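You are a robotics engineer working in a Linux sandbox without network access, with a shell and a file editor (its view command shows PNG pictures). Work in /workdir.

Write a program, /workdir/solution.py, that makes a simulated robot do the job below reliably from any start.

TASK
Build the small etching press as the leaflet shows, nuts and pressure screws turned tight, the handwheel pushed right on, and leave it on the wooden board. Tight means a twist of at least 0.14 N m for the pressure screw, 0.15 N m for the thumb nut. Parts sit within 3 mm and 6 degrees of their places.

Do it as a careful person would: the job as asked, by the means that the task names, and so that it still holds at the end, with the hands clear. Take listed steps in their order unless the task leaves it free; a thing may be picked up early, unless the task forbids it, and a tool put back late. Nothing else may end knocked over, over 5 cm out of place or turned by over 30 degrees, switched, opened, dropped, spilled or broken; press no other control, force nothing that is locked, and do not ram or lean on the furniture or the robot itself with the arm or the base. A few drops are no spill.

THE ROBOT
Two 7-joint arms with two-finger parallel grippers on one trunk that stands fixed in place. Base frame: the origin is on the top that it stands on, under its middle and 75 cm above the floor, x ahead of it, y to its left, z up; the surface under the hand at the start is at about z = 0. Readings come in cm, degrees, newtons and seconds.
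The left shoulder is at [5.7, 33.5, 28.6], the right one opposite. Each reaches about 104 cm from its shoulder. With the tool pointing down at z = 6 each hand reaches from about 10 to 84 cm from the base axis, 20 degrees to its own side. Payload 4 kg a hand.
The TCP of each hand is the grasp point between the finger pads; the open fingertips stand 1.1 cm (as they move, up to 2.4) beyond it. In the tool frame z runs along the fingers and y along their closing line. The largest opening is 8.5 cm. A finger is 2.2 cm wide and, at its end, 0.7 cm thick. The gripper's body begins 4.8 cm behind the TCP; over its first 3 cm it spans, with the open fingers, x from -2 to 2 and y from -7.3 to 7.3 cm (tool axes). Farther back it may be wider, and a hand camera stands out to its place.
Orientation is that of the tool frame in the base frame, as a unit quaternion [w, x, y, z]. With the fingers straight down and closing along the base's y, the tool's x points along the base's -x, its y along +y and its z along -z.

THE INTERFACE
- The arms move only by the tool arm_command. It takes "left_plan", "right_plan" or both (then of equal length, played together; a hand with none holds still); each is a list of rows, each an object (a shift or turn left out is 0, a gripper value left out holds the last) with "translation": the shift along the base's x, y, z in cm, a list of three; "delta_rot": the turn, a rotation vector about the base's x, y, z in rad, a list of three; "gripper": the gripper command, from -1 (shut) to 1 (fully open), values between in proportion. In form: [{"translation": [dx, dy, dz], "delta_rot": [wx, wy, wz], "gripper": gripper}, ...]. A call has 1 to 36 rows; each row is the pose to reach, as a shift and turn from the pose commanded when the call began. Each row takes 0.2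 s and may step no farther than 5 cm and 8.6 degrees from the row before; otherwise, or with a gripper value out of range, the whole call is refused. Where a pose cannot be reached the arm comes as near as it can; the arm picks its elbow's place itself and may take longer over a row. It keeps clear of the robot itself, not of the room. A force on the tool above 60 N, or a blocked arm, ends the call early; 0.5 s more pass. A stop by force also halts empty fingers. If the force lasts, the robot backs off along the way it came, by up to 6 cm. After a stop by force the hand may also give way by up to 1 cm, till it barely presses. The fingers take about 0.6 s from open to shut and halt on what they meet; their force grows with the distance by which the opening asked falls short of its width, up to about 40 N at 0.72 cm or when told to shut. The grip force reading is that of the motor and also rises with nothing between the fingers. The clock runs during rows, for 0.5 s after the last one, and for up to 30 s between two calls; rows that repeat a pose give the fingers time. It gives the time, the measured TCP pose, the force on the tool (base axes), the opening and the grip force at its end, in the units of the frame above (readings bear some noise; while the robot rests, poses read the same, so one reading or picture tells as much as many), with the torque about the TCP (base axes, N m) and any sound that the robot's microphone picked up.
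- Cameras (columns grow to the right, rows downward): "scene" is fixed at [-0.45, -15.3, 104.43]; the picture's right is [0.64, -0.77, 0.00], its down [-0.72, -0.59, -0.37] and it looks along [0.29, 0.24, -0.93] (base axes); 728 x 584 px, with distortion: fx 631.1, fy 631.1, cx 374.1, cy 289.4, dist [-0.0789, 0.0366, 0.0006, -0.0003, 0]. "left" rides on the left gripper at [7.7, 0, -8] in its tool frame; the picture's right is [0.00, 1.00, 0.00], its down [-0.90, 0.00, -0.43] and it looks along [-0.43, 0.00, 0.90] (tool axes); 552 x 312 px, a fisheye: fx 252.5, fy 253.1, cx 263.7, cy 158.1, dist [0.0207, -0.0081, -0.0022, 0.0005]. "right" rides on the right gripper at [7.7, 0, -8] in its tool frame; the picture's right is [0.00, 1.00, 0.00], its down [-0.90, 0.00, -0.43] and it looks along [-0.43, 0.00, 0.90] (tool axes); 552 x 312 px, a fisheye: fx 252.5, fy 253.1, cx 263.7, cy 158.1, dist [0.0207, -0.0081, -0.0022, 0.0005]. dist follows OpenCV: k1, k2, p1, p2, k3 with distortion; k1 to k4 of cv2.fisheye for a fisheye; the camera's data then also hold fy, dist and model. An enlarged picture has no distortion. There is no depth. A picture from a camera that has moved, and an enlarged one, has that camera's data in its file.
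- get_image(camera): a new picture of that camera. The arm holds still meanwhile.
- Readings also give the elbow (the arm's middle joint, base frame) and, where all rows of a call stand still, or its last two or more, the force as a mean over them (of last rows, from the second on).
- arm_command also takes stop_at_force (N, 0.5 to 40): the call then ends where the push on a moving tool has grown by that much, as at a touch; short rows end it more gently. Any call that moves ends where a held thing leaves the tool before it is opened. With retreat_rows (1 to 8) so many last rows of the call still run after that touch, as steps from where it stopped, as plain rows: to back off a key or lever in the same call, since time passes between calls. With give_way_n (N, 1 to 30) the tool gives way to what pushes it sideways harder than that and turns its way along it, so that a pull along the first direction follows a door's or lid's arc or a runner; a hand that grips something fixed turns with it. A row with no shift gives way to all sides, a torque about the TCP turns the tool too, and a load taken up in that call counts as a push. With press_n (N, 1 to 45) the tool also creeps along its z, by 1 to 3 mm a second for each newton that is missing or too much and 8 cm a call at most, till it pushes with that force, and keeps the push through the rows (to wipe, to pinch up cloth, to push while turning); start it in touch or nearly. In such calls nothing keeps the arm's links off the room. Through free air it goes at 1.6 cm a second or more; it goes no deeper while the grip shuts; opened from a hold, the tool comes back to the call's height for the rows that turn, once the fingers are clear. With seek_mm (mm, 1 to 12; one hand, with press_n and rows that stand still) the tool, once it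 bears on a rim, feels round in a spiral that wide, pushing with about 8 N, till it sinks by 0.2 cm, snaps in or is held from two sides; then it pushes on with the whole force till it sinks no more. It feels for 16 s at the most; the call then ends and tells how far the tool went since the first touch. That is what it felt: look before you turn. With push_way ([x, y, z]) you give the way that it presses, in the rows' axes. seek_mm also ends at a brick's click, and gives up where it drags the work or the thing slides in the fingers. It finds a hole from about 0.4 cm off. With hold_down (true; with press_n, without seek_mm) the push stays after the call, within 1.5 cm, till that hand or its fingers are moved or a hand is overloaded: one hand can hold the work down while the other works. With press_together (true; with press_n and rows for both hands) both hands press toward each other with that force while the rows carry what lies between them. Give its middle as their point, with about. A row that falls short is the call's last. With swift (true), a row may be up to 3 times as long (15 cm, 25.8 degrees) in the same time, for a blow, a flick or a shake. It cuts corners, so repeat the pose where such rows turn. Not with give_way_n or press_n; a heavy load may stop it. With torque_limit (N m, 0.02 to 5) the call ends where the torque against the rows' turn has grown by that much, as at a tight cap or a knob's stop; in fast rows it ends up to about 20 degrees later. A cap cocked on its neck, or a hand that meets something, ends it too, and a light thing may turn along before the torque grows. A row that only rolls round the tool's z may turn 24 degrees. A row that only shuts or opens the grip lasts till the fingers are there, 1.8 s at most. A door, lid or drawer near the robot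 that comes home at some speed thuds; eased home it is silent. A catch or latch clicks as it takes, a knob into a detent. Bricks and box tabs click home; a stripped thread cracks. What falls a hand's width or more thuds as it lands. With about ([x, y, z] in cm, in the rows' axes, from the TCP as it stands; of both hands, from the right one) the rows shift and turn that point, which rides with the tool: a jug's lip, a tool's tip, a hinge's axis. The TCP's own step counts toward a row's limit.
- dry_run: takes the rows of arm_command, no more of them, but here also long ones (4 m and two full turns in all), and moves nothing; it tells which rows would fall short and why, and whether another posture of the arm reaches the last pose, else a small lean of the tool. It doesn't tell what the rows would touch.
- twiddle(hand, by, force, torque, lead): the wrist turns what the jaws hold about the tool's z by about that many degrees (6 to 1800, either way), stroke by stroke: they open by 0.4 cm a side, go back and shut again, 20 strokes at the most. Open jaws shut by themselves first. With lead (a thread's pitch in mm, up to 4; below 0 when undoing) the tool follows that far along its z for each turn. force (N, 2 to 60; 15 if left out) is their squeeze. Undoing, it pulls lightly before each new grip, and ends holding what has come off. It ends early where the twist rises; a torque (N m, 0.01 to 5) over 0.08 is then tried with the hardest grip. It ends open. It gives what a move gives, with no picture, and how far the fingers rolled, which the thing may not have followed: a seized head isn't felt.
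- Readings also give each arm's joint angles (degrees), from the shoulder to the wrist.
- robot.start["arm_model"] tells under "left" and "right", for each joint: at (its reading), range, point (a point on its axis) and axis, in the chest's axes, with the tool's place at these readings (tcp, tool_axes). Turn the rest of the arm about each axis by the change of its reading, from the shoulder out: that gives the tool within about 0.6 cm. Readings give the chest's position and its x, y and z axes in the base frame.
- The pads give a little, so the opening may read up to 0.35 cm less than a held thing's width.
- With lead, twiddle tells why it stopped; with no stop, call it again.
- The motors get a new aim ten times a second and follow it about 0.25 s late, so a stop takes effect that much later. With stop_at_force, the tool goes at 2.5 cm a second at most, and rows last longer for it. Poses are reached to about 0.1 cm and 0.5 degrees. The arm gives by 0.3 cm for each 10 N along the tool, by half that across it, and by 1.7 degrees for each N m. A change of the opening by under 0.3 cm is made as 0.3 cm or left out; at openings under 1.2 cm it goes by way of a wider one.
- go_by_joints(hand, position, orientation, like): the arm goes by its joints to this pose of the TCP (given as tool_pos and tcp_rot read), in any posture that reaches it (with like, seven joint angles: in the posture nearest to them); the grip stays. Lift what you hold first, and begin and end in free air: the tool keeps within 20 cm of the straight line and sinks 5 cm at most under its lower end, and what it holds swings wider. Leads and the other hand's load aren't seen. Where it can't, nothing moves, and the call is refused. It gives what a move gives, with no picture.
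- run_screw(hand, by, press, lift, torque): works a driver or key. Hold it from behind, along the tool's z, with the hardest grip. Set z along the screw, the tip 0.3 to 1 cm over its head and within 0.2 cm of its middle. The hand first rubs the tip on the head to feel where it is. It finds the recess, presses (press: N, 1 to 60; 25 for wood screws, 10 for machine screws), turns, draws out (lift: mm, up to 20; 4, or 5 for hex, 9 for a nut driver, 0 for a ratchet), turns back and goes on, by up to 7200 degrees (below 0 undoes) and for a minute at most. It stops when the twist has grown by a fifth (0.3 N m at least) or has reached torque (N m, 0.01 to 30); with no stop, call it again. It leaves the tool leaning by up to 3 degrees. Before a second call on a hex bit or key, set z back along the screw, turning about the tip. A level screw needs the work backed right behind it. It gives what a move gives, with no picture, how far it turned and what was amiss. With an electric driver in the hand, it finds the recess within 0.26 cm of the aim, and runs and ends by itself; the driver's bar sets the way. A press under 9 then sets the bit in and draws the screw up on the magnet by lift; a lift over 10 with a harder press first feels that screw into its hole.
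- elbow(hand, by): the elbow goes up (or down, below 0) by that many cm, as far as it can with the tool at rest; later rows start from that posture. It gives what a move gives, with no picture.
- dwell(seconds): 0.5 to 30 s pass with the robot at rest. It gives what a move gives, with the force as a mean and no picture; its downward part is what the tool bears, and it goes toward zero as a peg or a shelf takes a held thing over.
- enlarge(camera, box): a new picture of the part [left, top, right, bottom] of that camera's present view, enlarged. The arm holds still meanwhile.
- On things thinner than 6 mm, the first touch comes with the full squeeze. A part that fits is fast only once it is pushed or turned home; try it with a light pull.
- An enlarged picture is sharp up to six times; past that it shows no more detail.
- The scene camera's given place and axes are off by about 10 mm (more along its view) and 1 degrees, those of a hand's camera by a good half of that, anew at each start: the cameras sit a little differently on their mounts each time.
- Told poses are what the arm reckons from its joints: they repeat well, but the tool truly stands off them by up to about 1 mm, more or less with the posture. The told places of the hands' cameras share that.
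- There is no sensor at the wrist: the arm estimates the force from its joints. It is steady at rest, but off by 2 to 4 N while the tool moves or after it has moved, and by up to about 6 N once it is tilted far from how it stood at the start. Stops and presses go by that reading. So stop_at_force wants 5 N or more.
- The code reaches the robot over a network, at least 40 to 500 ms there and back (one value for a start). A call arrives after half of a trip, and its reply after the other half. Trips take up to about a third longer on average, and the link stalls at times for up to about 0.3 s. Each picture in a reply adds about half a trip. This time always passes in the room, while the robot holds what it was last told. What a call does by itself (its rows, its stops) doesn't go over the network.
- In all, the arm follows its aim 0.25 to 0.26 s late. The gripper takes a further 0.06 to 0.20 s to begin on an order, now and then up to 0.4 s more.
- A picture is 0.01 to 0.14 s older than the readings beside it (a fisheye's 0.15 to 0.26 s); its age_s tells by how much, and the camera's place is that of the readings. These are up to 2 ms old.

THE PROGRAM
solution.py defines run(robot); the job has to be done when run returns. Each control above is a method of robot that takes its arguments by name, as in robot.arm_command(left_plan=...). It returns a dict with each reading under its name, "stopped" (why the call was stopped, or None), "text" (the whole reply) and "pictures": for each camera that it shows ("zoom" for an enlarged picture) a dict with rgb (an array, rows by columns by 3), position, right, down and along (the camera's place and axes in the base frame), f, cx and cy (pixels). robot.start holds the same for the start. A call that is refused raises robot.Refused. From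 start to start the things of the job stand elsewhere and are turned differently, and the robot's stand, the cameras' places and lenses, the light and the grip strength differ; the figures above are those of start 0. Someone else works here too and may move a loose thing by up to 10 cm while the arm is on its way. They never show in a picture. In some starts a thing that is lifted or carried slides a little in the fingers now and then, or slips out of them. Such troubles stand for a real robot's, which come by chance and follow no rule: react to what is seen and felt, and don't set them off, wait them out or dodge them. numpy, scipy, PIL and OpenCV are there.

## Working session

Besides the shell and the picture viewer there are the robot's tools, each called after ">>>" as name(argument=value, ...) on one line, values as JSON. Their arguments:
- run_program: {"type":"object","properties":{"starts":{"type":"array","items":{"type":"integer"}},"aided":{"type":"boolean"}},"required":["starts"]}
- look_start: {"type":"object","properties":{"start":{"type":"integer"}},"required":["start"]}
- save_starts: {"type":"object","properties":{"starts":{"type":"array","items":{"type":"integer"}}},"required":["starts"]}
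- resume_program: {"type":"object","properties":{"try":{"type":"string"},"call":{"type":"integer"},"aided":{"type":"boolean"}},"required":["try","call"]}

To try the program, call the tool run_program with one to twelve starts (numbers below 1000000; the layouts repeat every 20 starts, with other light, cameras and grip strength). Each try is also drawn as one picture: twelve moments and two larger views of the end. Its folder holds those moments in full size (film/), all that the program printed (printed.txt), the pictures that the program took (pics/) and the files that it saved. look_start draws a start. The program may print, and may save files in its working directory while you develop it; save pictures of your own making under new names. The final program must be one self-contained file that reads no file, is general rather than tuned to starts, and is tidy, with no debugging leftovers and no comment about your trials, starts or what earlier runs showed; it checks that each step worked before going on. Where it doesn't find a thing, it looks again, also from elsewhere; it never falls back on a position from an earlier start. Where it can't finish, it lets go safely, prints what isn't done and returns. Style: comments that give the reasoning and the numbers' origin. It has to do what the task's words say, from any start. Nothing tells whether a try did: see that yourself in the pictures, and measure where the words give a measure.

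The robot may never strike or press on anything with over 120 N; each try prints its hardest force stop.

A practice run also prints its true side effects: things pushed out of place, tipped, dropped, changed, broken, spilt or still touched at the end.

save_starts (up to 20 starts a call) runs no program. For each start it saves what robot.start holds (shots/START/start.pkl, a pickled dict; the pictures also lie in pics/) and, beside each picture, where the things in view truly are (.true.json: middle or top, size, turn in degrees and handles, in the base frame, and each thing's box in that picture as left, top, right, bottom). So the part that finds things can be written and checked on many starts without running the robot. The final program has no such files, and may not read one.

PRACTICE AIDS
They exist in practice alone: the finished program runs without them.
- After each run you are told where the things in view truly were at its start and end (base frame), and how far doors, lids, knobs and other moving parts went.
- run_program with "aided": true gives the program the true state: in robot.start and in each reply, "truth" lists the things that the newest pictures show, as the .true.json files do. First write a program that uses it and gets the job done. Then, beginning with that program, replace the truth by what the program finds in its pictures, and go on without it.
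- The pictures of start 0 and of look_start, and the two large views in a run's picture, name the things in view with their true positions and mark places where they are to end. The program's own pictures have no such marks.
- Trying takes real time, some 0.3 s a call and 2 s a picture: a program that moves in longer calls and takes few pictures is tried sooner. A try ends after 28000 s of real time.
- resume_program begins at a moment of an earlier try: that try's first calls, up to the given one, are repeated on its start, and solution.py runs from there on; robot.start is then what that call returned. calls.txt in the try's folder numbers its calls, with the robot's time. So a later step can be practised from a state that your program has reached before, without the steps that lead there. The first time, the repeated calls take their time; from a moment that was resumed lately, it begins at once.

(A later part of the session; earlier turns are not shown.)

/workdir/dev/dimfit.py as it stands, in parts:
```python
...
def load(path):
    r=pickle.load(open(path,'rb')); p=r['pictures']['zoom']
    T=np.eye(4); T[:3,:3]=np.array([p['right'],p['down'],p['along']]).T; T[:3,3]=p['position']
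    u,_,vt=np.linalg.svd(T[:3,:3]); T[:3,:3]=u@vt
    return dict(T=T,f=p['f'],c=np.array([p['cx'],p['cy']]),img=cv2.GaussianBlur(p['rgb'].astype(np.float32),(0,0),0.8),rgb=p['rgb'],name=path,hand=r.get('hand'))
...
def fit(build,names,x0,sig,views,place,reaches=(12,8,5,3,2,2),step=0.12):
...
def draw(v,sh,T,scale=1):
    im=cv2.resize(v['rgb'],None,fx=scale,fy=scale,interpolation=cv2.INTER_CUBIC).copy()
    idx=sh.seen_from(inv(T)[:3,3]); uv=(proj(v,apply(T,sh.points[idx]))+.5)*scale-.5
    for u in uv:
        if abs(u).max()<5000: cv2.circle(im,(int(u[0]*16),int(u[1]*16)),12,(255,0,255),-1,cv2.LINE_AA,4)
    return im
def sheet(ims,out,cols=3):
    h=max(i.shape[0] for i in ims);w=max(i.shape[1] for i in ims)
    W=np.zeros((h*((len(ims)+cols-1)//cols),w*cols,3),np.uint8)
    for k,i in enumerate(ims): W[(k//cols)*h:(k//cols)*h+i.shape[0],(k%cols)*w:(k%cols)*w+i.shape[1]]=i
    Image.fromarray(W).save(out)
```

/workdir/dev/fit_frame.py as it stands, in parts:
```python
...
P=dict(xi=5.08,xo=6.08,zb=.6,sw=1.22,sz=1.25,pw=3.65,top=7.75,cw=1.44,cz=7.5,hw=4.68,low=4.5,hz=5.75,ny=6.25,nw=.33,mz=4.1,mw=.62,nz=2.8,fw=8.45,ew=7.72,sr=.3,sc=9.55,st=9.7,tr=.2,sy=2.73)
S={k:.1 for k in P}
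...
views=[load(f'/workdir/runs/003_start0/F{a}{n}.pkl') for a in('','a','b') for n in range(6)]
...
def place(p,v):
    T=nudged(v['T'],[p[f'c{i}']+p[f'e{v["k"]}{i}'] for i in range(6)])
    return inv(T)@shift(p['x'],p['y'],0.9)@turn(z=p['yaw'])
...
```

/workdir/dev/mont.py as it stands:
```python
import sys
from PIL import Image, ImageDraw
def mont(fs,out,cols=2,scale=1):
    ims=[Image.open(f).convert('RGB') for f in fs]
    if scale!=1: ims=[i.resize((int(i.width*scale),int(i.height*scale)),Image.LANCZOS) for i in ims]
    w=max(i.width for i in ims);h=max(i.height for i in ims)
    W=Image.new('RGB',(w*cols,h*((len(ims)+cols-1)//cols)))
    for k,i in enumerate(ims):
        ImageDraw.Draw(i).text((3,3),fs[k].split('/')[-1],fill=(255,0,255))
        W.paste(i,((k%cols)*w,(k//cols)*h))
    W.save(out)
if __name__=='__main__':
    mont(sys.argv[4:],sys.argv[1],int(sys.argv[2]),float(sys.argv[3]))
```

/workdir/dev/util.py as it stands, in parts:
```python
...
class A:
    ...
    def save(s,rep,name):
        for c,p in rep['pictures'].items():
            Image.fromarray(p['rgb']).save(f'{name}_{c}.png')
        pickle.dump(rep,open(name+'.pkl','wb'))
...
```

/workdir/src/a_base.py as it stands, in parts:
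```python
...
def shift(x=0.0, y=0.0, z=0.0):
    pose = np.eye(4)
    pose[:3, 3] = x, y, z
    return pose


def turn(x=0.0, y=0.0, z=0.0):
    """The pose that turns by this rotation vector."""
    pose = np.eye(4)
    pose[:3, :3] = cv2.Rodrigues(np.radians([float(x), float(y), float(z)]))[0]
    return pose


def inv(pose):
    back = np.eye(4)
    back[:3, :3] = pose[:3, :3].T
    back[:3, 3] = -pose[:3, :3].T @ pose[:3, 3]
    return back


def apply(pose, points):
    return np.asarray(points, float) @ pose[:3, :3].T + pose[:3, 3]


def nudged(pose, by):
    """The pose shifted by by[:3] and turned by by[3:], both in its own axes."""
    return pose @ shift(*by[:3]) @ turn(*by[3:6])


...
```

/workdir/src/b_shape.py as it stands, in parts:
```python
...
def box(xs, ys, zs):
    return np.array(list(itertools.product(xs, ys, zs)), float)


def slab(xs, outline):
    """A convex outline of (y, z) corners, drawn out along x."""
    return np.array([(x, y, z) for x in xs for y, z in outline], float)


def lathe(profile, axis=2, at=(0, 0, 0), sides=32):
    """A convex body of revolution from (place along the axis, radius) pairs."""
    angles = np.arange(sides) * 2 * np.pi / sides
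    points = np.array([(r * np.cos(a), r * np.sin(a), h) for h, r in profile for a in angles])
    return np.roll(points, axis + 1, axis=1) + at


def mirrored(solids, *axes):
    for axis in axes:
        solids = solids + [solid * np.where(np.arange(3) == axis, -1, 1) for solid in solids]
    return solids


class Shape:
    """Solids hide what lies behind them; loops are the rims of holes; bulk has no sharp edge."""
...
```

View /tmp/a.png

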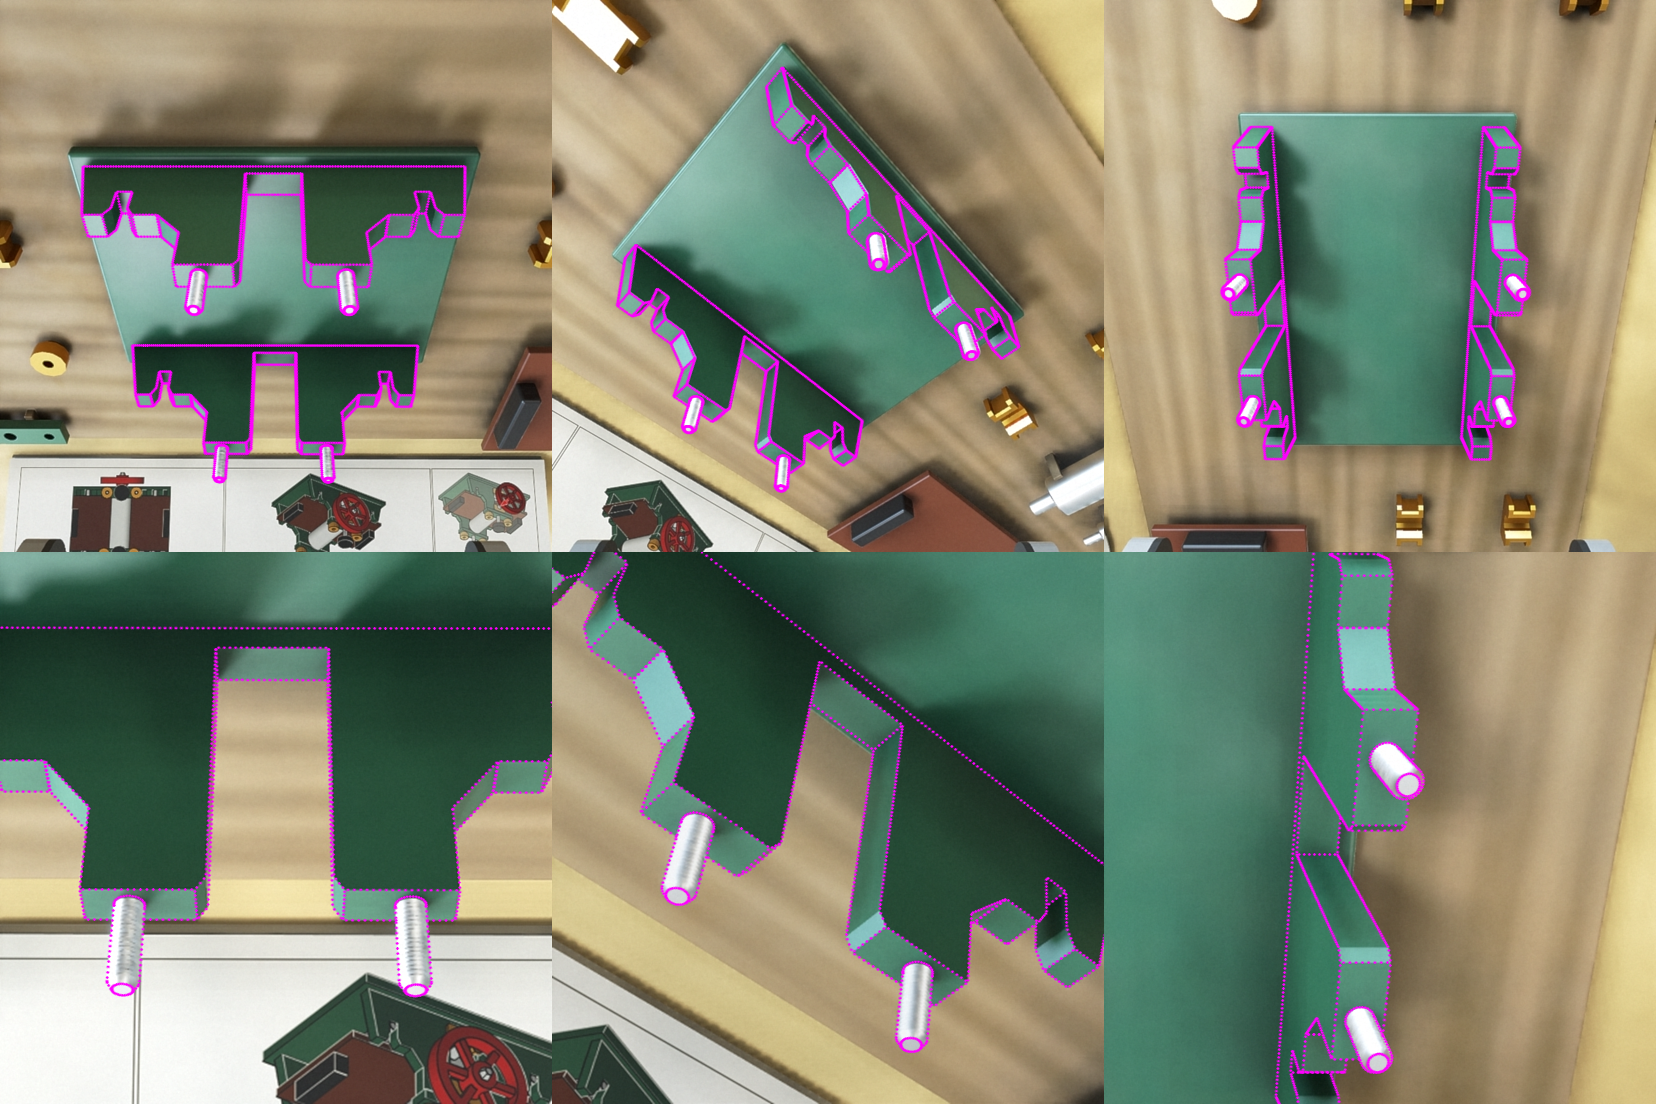

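```bash
cd /workdir; cat > dev/fit_frame2.py <<'EOF'
exec(open('/workdir/dev/fit_frame.py').read().split("if __name__")[0])
P.update(xi=5,xo=6,zb=.8,sw=1.22,sz=1.4,pw=3.6,top=7.8,cw=1.42,cz=7.5,hw=4.6,low=4.6,hz=5.8,ny=6.2,nw=.33,mz=4.1,mw=.6,nz=2.9,fw=8.4,ew=7.6,sr=.3,sc=9.55,st=9.7,tr=.2,sy=2.7,c0=.28,c1=-.55,c2=-.75,c3=.06,c4=-.23,c5=-.167,x=31.845,y=11.09)
for k in('xi','xo','sy','ny','pw','hw','st'): S[k]=1e-5
x,sd,sh=fit(build,list(P),list(P.values()),list(S.values()),views,place,reaches=(12,8,5,3,2,2))
print({k:round(float(v),3) for k,v in x.items()})
v=views[1]; sh=Shape([box((-6.6,6.6),(-9,9),(0,x['zb']))]);
sheet([draw(v,sh,place(x,v)) for v in [views[i] for i in(1,4,13,14)]],'/tmp/a.png',2)
EOF
python3 dev/fit_frame2.py
```

```text
n 22845 good 0.78 med 0.32
{'xi': 5.0, 'xo': 6.0, 'zb': 0.773, 'sw': 1.219, 'sz': 1.38, 'pw': 3.6, 'top': 7.799, 'cw': 1.418, 'cz': 7.49, 'hw': 4.6, 'low': 4.588, 'hz': 5.793, 'ny': 6.2, 'nw': 0.329, 'mz': 4.085, 'mw': 0.598, 'nz': 2.877, 'fw': 8.391, 'ew': 7.593, 'sr': 0.297, 'sc': 9.536, 'st': 9.7, 'tr': 0.198, 'sy': 2.7, 'c0': 0.28, 'c1': -0.602, 'c2': -0.844, 'c3': 0.065, 'c4': -0.231, 'c5': -0.166, 'x': 31.842, 'y': 11.094, 'yaw': 0.031, 'df': 0.0, 'dcx': 0.0, 'dcy': 0.0, 'e00': 0.012, 'e01': -0.021, 'e02': 0.026, 'e03': 0.011, 'e04': -0.053, 'e05': -0.037, 'e10': -0.005, 'e11': 0.01, 'e12': 0.002, 'e13': -0.005, 'e14': -0.071, 'e15': -0.054, 'e20': 0.008, 'e21': -0.001, 'e22': -0.005, 'e23': 0.06, 'e24': -0.011, 'e25': 0.023, 'e30': -0.01, 'e31': -0.003, 'e32': -0.003, 'e33': -0.017, 'e34': 0.07, 'e35': -0.016, 'e40': 0.008, 'e41': 0.015, 'e42': -0.05, 'e43': -0.016, 'e44': 0.018, 'e45': 0.026, 'e50': -0.012, 'e51': 0.0, 'e52': 0.029, 'e53': -0.033, 'e54': 0.047, 'e55': 0.057}
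```

View /tmp/a.png

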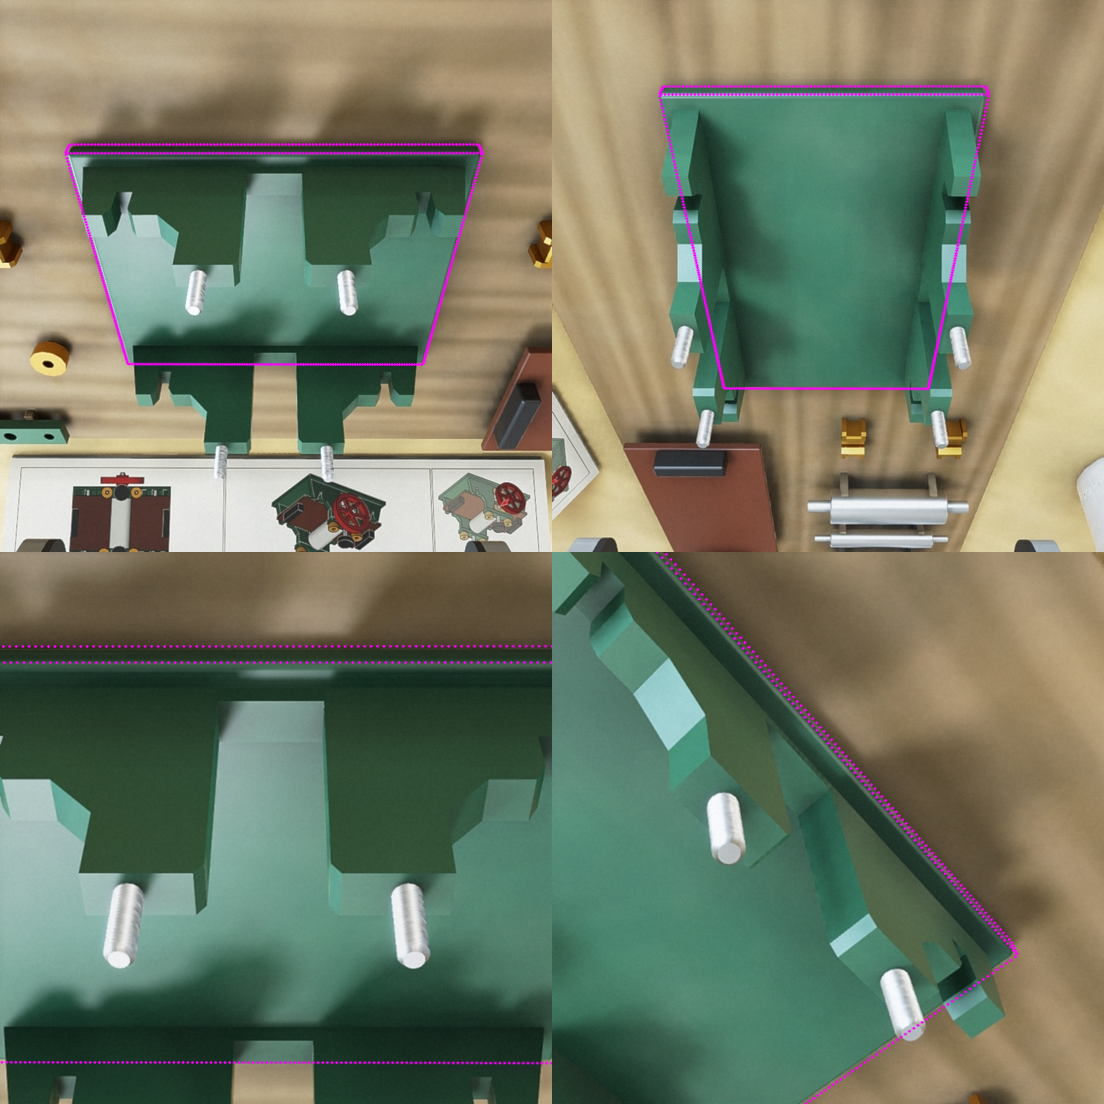

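```bash
cd /workdir; cat > dev/fit_parts.py <<'EOF'
exec(open('/workdir/dev/dimfit.py').read())
CR=[.28,-.602,-.844,.065,-.231,-.166]
def ring(r,axis,at,sides=24,ph=0):
    a=np.radians(ph)+np.arange(sides)*2*np.pi/sides
    return np.roll(np.c_[r*np.cos(a),r*np.sin(a),0*a],axis+1,axis=1)+at
def run(build,P,fixed,items,out,C=CR,reaches=(25,15,8,5,3,2,2),csig=1e-5,scale=1,S0={}):
    P=dict(P); S={k:(1e-5 if k in fixed else .1) for k in P}; S.update(S0); names=list(P)
    views=[]
    for i in range(6): P[f'c{i}']=C[i]; S[f'c{i}']=csig
    for n,(name,T) in enumerate(items):
        v=load(name if name[0]=='/' else f'/workdir/runs/003_start0/{name}.pkl'); v['k']=n; v['P']=T; views.append(v)
        for j in range(6): P[f'e{n}_{j}']=0;S[f'e{n}_{j}']=.05 if j<3 else .1
    def place(p,v): return inv(nudged(v['T'],[p[f'c{i}'] for i in range(6)]))@nudged(v['P'],[p[f'e{v["k"]}_{j}'] for j in range(6)])
    x,sd,sh=fit(build,list(P),list(P.values()),list(S.values()),views,place,reaches=reaches,step=.08)
    print({k:round(float(x[k]),3) for k in names+[f'c{i}' for i in range(6)]})
    print([np.round([x[f'e{n}_{j}'] for j in range(3)],2).tolist() for n in range(len(items))])
    sheet([draw(v,sh,place(x,v),scale) for v in views],out)
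    return x
def block(p):
    h=p['h']; xs=(-p['t'],p['t'])
    q=[slab(xs,[(0,-h),(p['a'],-h),(p['a'],p['fz']),(0,p['fz'])]),
       slab(xs,[(p['a'],-h),(p['b'],-h),(p['b'],p['bz']),(p['a'],p['fz'])]),
       slab(xs,[(p['b'],-h),(p['g']-p['gc'],-h),(p['g'],-h+p['gz']),(p['g'],h-p['gz']),(p['g']-p['gc'],h),(p['m'],h),(p['b'],p['mz'])]),
       slab((p['ti'],p['t']),[(p['g']-.25,-h),(p['L']-p['lc'],-h),(p['L'],-h+p['lz']),(p['L'],h-p['lz']),(p['L']-p['lc'],h),(p['g']-.25,h)])]
    return mirrored(q,0,1),[],[]
PB=dict(h=.8,t=.8,a=.3,fz=-.1,b=.52,bz=.15,g=1.2,gc=.12,gz=.2,m=.8,mz=.45,ti=.52,L=1.6,lc=.15,lz=.2)
if __name__=='__main__':
    w=sys.argv[1]
    if w=='ub':
        it=[(f'ub{n}',shift(x,11.1-14.5,1.7)@turn(y=180)) for n in range(3) for x in(22.84,29.84)]
        run(block,PB,['h','L'],it,'/tmp/a.png')
    if w=='br':
        def b(p): return [box((-p['w'],p['w']),(-p['L'],p['L']),(-p['h'],p['h']))],[ring(r,2,(0,y,p['h'])) for r,y in((p['r'],-p['y']),(p['R'],0),(p['r'],p['y']))],[]
        run(b,dict(w=.9,L=3.7,h=.4,r=.35,R=.42,y=2.7),[],[(f'br{n}',shift(45.04,-7.3,2)) for n in range(3)],'/tmp/a.png')
    if w=='nut':
        def b(p): return [lathe([(-p['h'],p['R']),(p['h'],p['R'])],sides=48)],[ring(p['r'],2,(0,0,p['h']))],[]
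        run(b,dict(R=1.03,h=.65,r=.31),[],[(f'nut{n}',shift(40.04,-8.9,1.55)) for n in range(3)],'/tmp/a.png',reaches=(40,25,15,8,5,3,3))
    if w=='sc':
        def b(p): return [lathe([(p['k0'],p['R']),(p['k1'],p['R'])]),lathe([(2.9,p['r']),(p['k0'],p['r'])]),lathe([(0.9,p['cr']),(p['cz'],p['cr'])])],[],[]
        run(b,dict(R=1.47,k0=4.3,k1=5.3,r=.4,cr=1.1,cz=2.9),[],[(f'sc{n}',shift(31.84,y,0)) for n in range(3) for y in(-17.9,-22.9)],'/tmp/a.png',S0=dict(k0=.4,k1=.4,cz=.4))
    if w=='ur':
        def b(p): return [lathe([(-p['l'],p['R']-p['c']),(-p['l']+p['c'],p['R']),(p['l']-p['c'],p['R']),(p['l'],p['R']-p['c'])],0,sides=48),lathe([(p['j0'],p['r']),(p['j1'],p['r'])],0),apply(turn(x=p['ph']),lathe([(p['e'],p['tr']),(p['e']+p['tl'],p['hr']),(p['j0'],p['hr'])],0,sides=6))],[],[]
        run(b,dict(l=4.6,R=1.8,c=.1,j0=-6.8,j1=6.4,r=.5,ph=0,e=-9.6,tr=.36,tl=.3,hr=.46),[],[(f'{k}{n}',shift(29.24,-10.9,3.4)) for k in('ur','ue') for n in range(3)],'/tmp/a.png',S0=dict(ph=20,j0=.4,l=.3))
EOF
for w in ub br nut sc ur; do python3 dev/fit_parts.py $w; cp /tmp/a.png /tmp/$w.png; done; python3 dev/mont.py /tmp/b.png 1 1 /tmp/br.png /tmp/nut.png
```

```text
n 3354 good 0.97 med 0.12
{'h': 0.8, 't': 0.825, 'a': 0.291, 'fz': -0.092, 'b': 0.513, 'bz': 0.113, 'g': 1.203, 'gc': 0.121, 'gz': 0.122, 'm': 0.794, 'mz': 0.404, 'ti': 0.524, 'L': 1.6, 'lc': 0.201, 'lz': 0.199, 'c0': 0.28, 'c1': -0.602, 'c2': -0.844, 'c3': 0.065, 'c4': -0.231, 'c5': -0.166}
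[[0.05, -0.01, -0.0], [0.04, 0.0, 0.01], [-0.04, 0.05, 0.01], [-0.03, 0.05, 0.02], [-0.02, 0.03, 0.04], [-0.01, 0.03, 0.05]]
n 1303 good 0.96 med 0.25
{'w': 0.881, 'L': 3.673, 'h': 0.394, 'r': 0.356, 'R': 0.437, 'y': 2.69, 'c0': 0.28, 'c1': -0.602, 'c2': -0.844, 'c3': 0.065, 'c4': -0.231, 'c5': -0.166}
[[0.04, -0.01, 0.02], [-0.01, 0.03, 0.01], [0.0, -0.0, -0.03]]
n 566 good 0.16 med 0.96
{'R': 0.971, 'h': 0.415, 'r': 0.001, 'c0': 0.28, 'c1': -0.602, 'c2': -0.844, 'c3': 0.065, 'c4': -0.231, 'c5': -0.166}
[[0.09, -0.08, 0.05], [0.05, -0.11, 0.1], [-0.33, -0.16, 0.0]]
n 2318 good 0.5 med 0.43
{'R': 1.469, 'k0': 4.435, 'k1': 5.424, 'r': 0.4, 'cr': 1.099, 'cz': 2.69, 'c0': 0.28, 'c1': -0.602, 'c2': -0.844, 'c3': 0.065, 'c4': -0.231, 'c5': -0.166}
[[0.03, -0.03, 0.02], [0.0, 0.01, -0.0], [0.01, 0.03, 0.0], [-0.04, -0.05, 0.01], [-0.01, 0.04, -0.03], [-0.3, -0.03, -0.16]]
n 4182 good 0.77 med 0.2
{'l': 4.899, 'R': 1.799, 'c': 0.0, 'j0': -7.195, 'j1': 6.407, 'r': 0.501, 'ph': -1.611, 'e': -9.593, 'tr': 0.326, 'tl': 0.394, 'hr': 0.501, 'c0': 0.28, 'c1': -0.602, 'c2': -0.844, 'c3': 0.065, 'c4': -0.231, 'c5': -0.166}
[[-0.02, 0.04, 0.0], [-0.01, 0.06, -0.06], [-0.03, 0.03, -0.05], [-0.02, 0.05, 0.0], [-0.01, 0.07, -0.02], [-0.01, 0.02, -0.04]]
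```

View /tmp/ur.png

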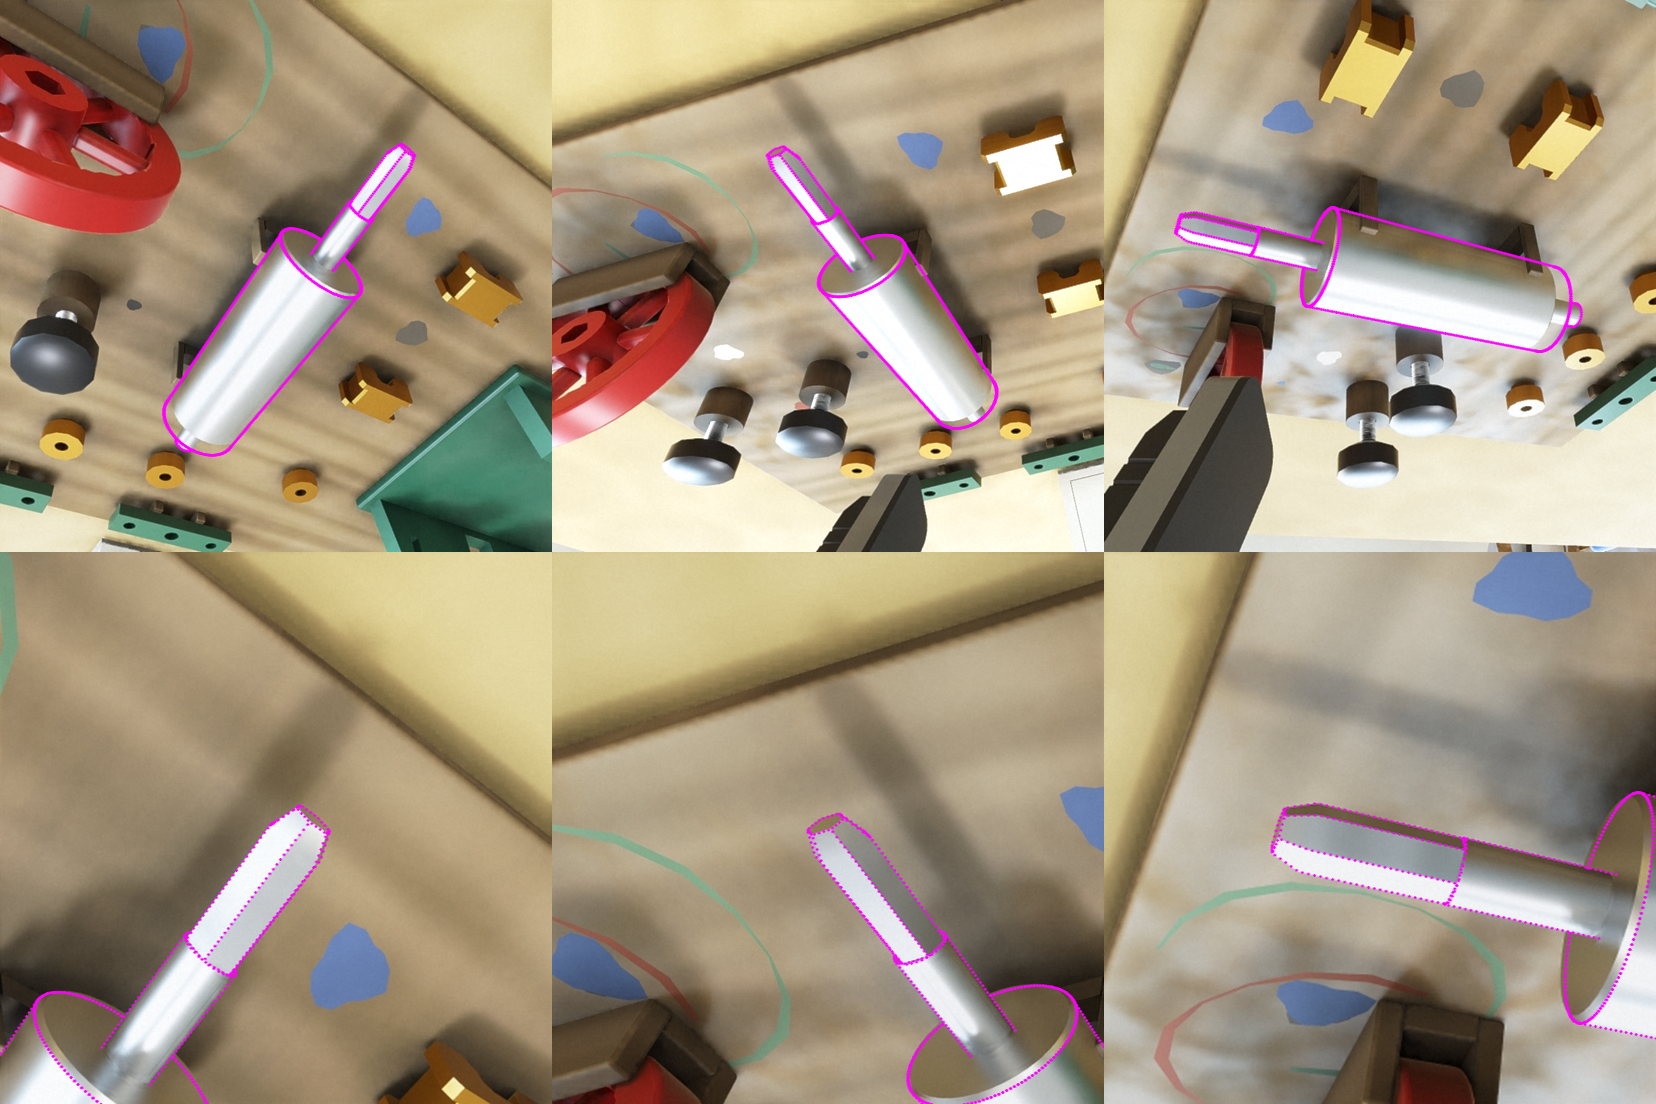

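View /tmp/sc.png

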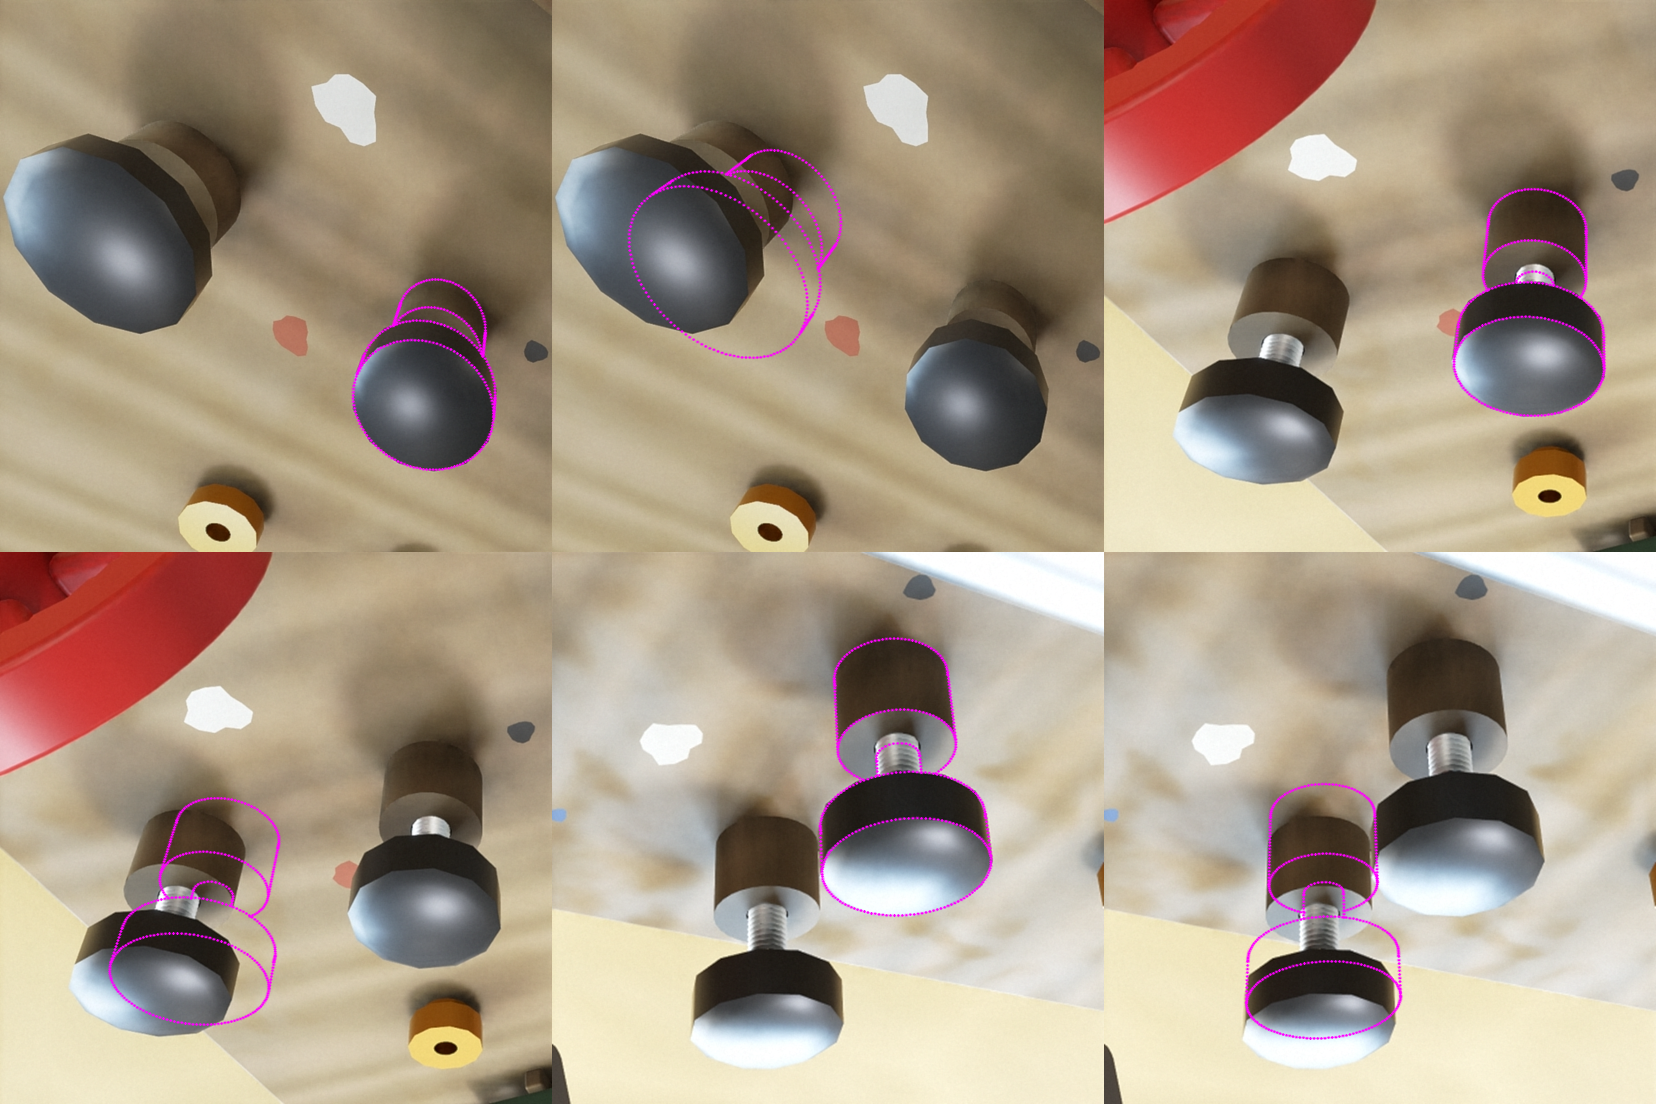

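```bash
cd /workdir; ls dev src; cat > dev/fit_parts2.py <<'EOF'
exec(open('/workdir/dev/fit_parts.py').read().split("if __name__")[0])
w=sys.argv[1]
def backp(name,uv,z,C=CR):
    v=load(f'/workdir/runs/003_start0/{name}.pkl'); T=nudged(v['T'],C); r=T[:3,:3]@np.r_[(np.array(uv)-v['c'])/v['f'],1]
    return T[:3,3]+r*(z-T[2,3])/r[2]
if w=='nut':
    c=backp('nut1',(208,430),2.2); print(c)
    def b(p): return [apply(turn(z=p['ph']),lathe([(-p['h'],p['R']),(p['h'],p['R'])],sides=12))],[ring(p['r'],2,(0,0,p['h']))],[]
    run(b,dict(R=1.05,h=.65,r=.31,ph=0),[],[(f'nut{n}',shift(c[0],c[1],1.55)) for n in range(3)],'/tmp/a.png',reaches=(30,20,15,8,5,3,3),S0=dict(ph=10))
if w=='hw':
    def b(p):
        T=turn(x=p['ph'])
        return [lathe([(-p['h0'],p['hr']),(p['h0'],p['hr'])],0)],[apply(T,ring(p['hx'],0,(-p['h0'],0,0),6)),ring(p['R'],0,(-p['t0'],0,0),48),ring(p['R'],0,(p['t1'],0,0),48),ring(p['ri'],0,(-p['t0'],0,0),48)],[]
    run(b,dict(h0=.9,hr=1.0,hx=.53,R=4,t0=.6,t1=.6,ri=3.1,ph=0),['h0'],[(f'hw{n}',shift(23.84,-20.9,4.9)) for n in range(3)],'/tmp/a.png',reaches=(15,8,5,3,3),S0=dict(ph=10))
if w=='bed':
    def b(p): return [box((-p['w'],p['w']),(-p['L'],p['L']),(0,p['t']))]+mirrored([box((-p['hw'],p['hw']),(p['h0'],p['h1']),(p['t'],p['H']))],1),[],[]
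    run(b,dict(w=4.9,L=9,t=.6,hw=2.5,h0=7.8,h1=8.9,H=2.2),['w','L'],[(f'bed{n}',shift(41.3,34.6,2.1)) for n in range(4)],'/tmp/a.png',C=[0]*6,csig=.6,reaches=(30,25,15,15,8,5,3,3))
EOF
for w in nut hw bed; do python3 dev/fit_parts2.py $w; cp /tmp/a.png /tmp/$w.png; done; python3 -c "
from PIL import Image
W=Image.new('RGB',(1656,1656))
for k,n in enumerate(['nut','hw','bed']): W.paste(Image.open(f'/tmp/{n}.png').crop((0,0,1656,552)),(0,552*k))
W.save('/tmp/a.png')"
```

```text
dev:
dimfit.py
fit_frame.py
fit_frame2.py
fit_parts.py
mont.py
rough.py
util.py

src:
a_base.py
b_shape.py
[40.07969703 -9.97140641  2.2       ]
n 513 good 0.98 med 0.17
{'R': 1.062, 'h': 0.456, 'r': 0.334, 'ph': 0.099, 'c0': 0.28, 'c1': -0.602, 'c2': -0.844, 'c3': 0.065, 'c4': -0.231, 'c5': -0.166}
[[0.07, -0.06, 0.11], [0.08, -0.06, 0.09], [0.06, -0.1, 0.1]]
n 3074 good 0.56 med 0.5
{'h0': 0.9, 'hr': 1.098, 'hx': 0.519, 'R': 3.969, 't0': 0.57, 't1': 0.557, 'ri': 3.097, 'ph': 0.229, 'c0': 0.28, 'c1': -0.602, 'c2': -0.844, 'c3': 0.065, 'c4': -0.231, 'c5': -0.166}
[[-0.04, -0.04, 0.0], [-0.0, 0.02, -0.01], [-0.01, 0.02, -0.05]]
n 5078 good 0.73 med 0.38
{'w': 4.9, 'L': 9.0, 't': 0.645, 'hw': 2.509, 'h0': 7.788, 'h1': 8.74, 'H': 1.659, 'c0': 0.197, 'c1': 0.176, 'c2': 0.894, 'c3': 0.299, 'c4': 0.02, 'c5': -0.807}
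[[0.01, 0.21, 0.04], [-0.05, 0.13, 0.0], [-0.17, -0.15, 0.04], [-0.05, -0.12, -0.09]]
```

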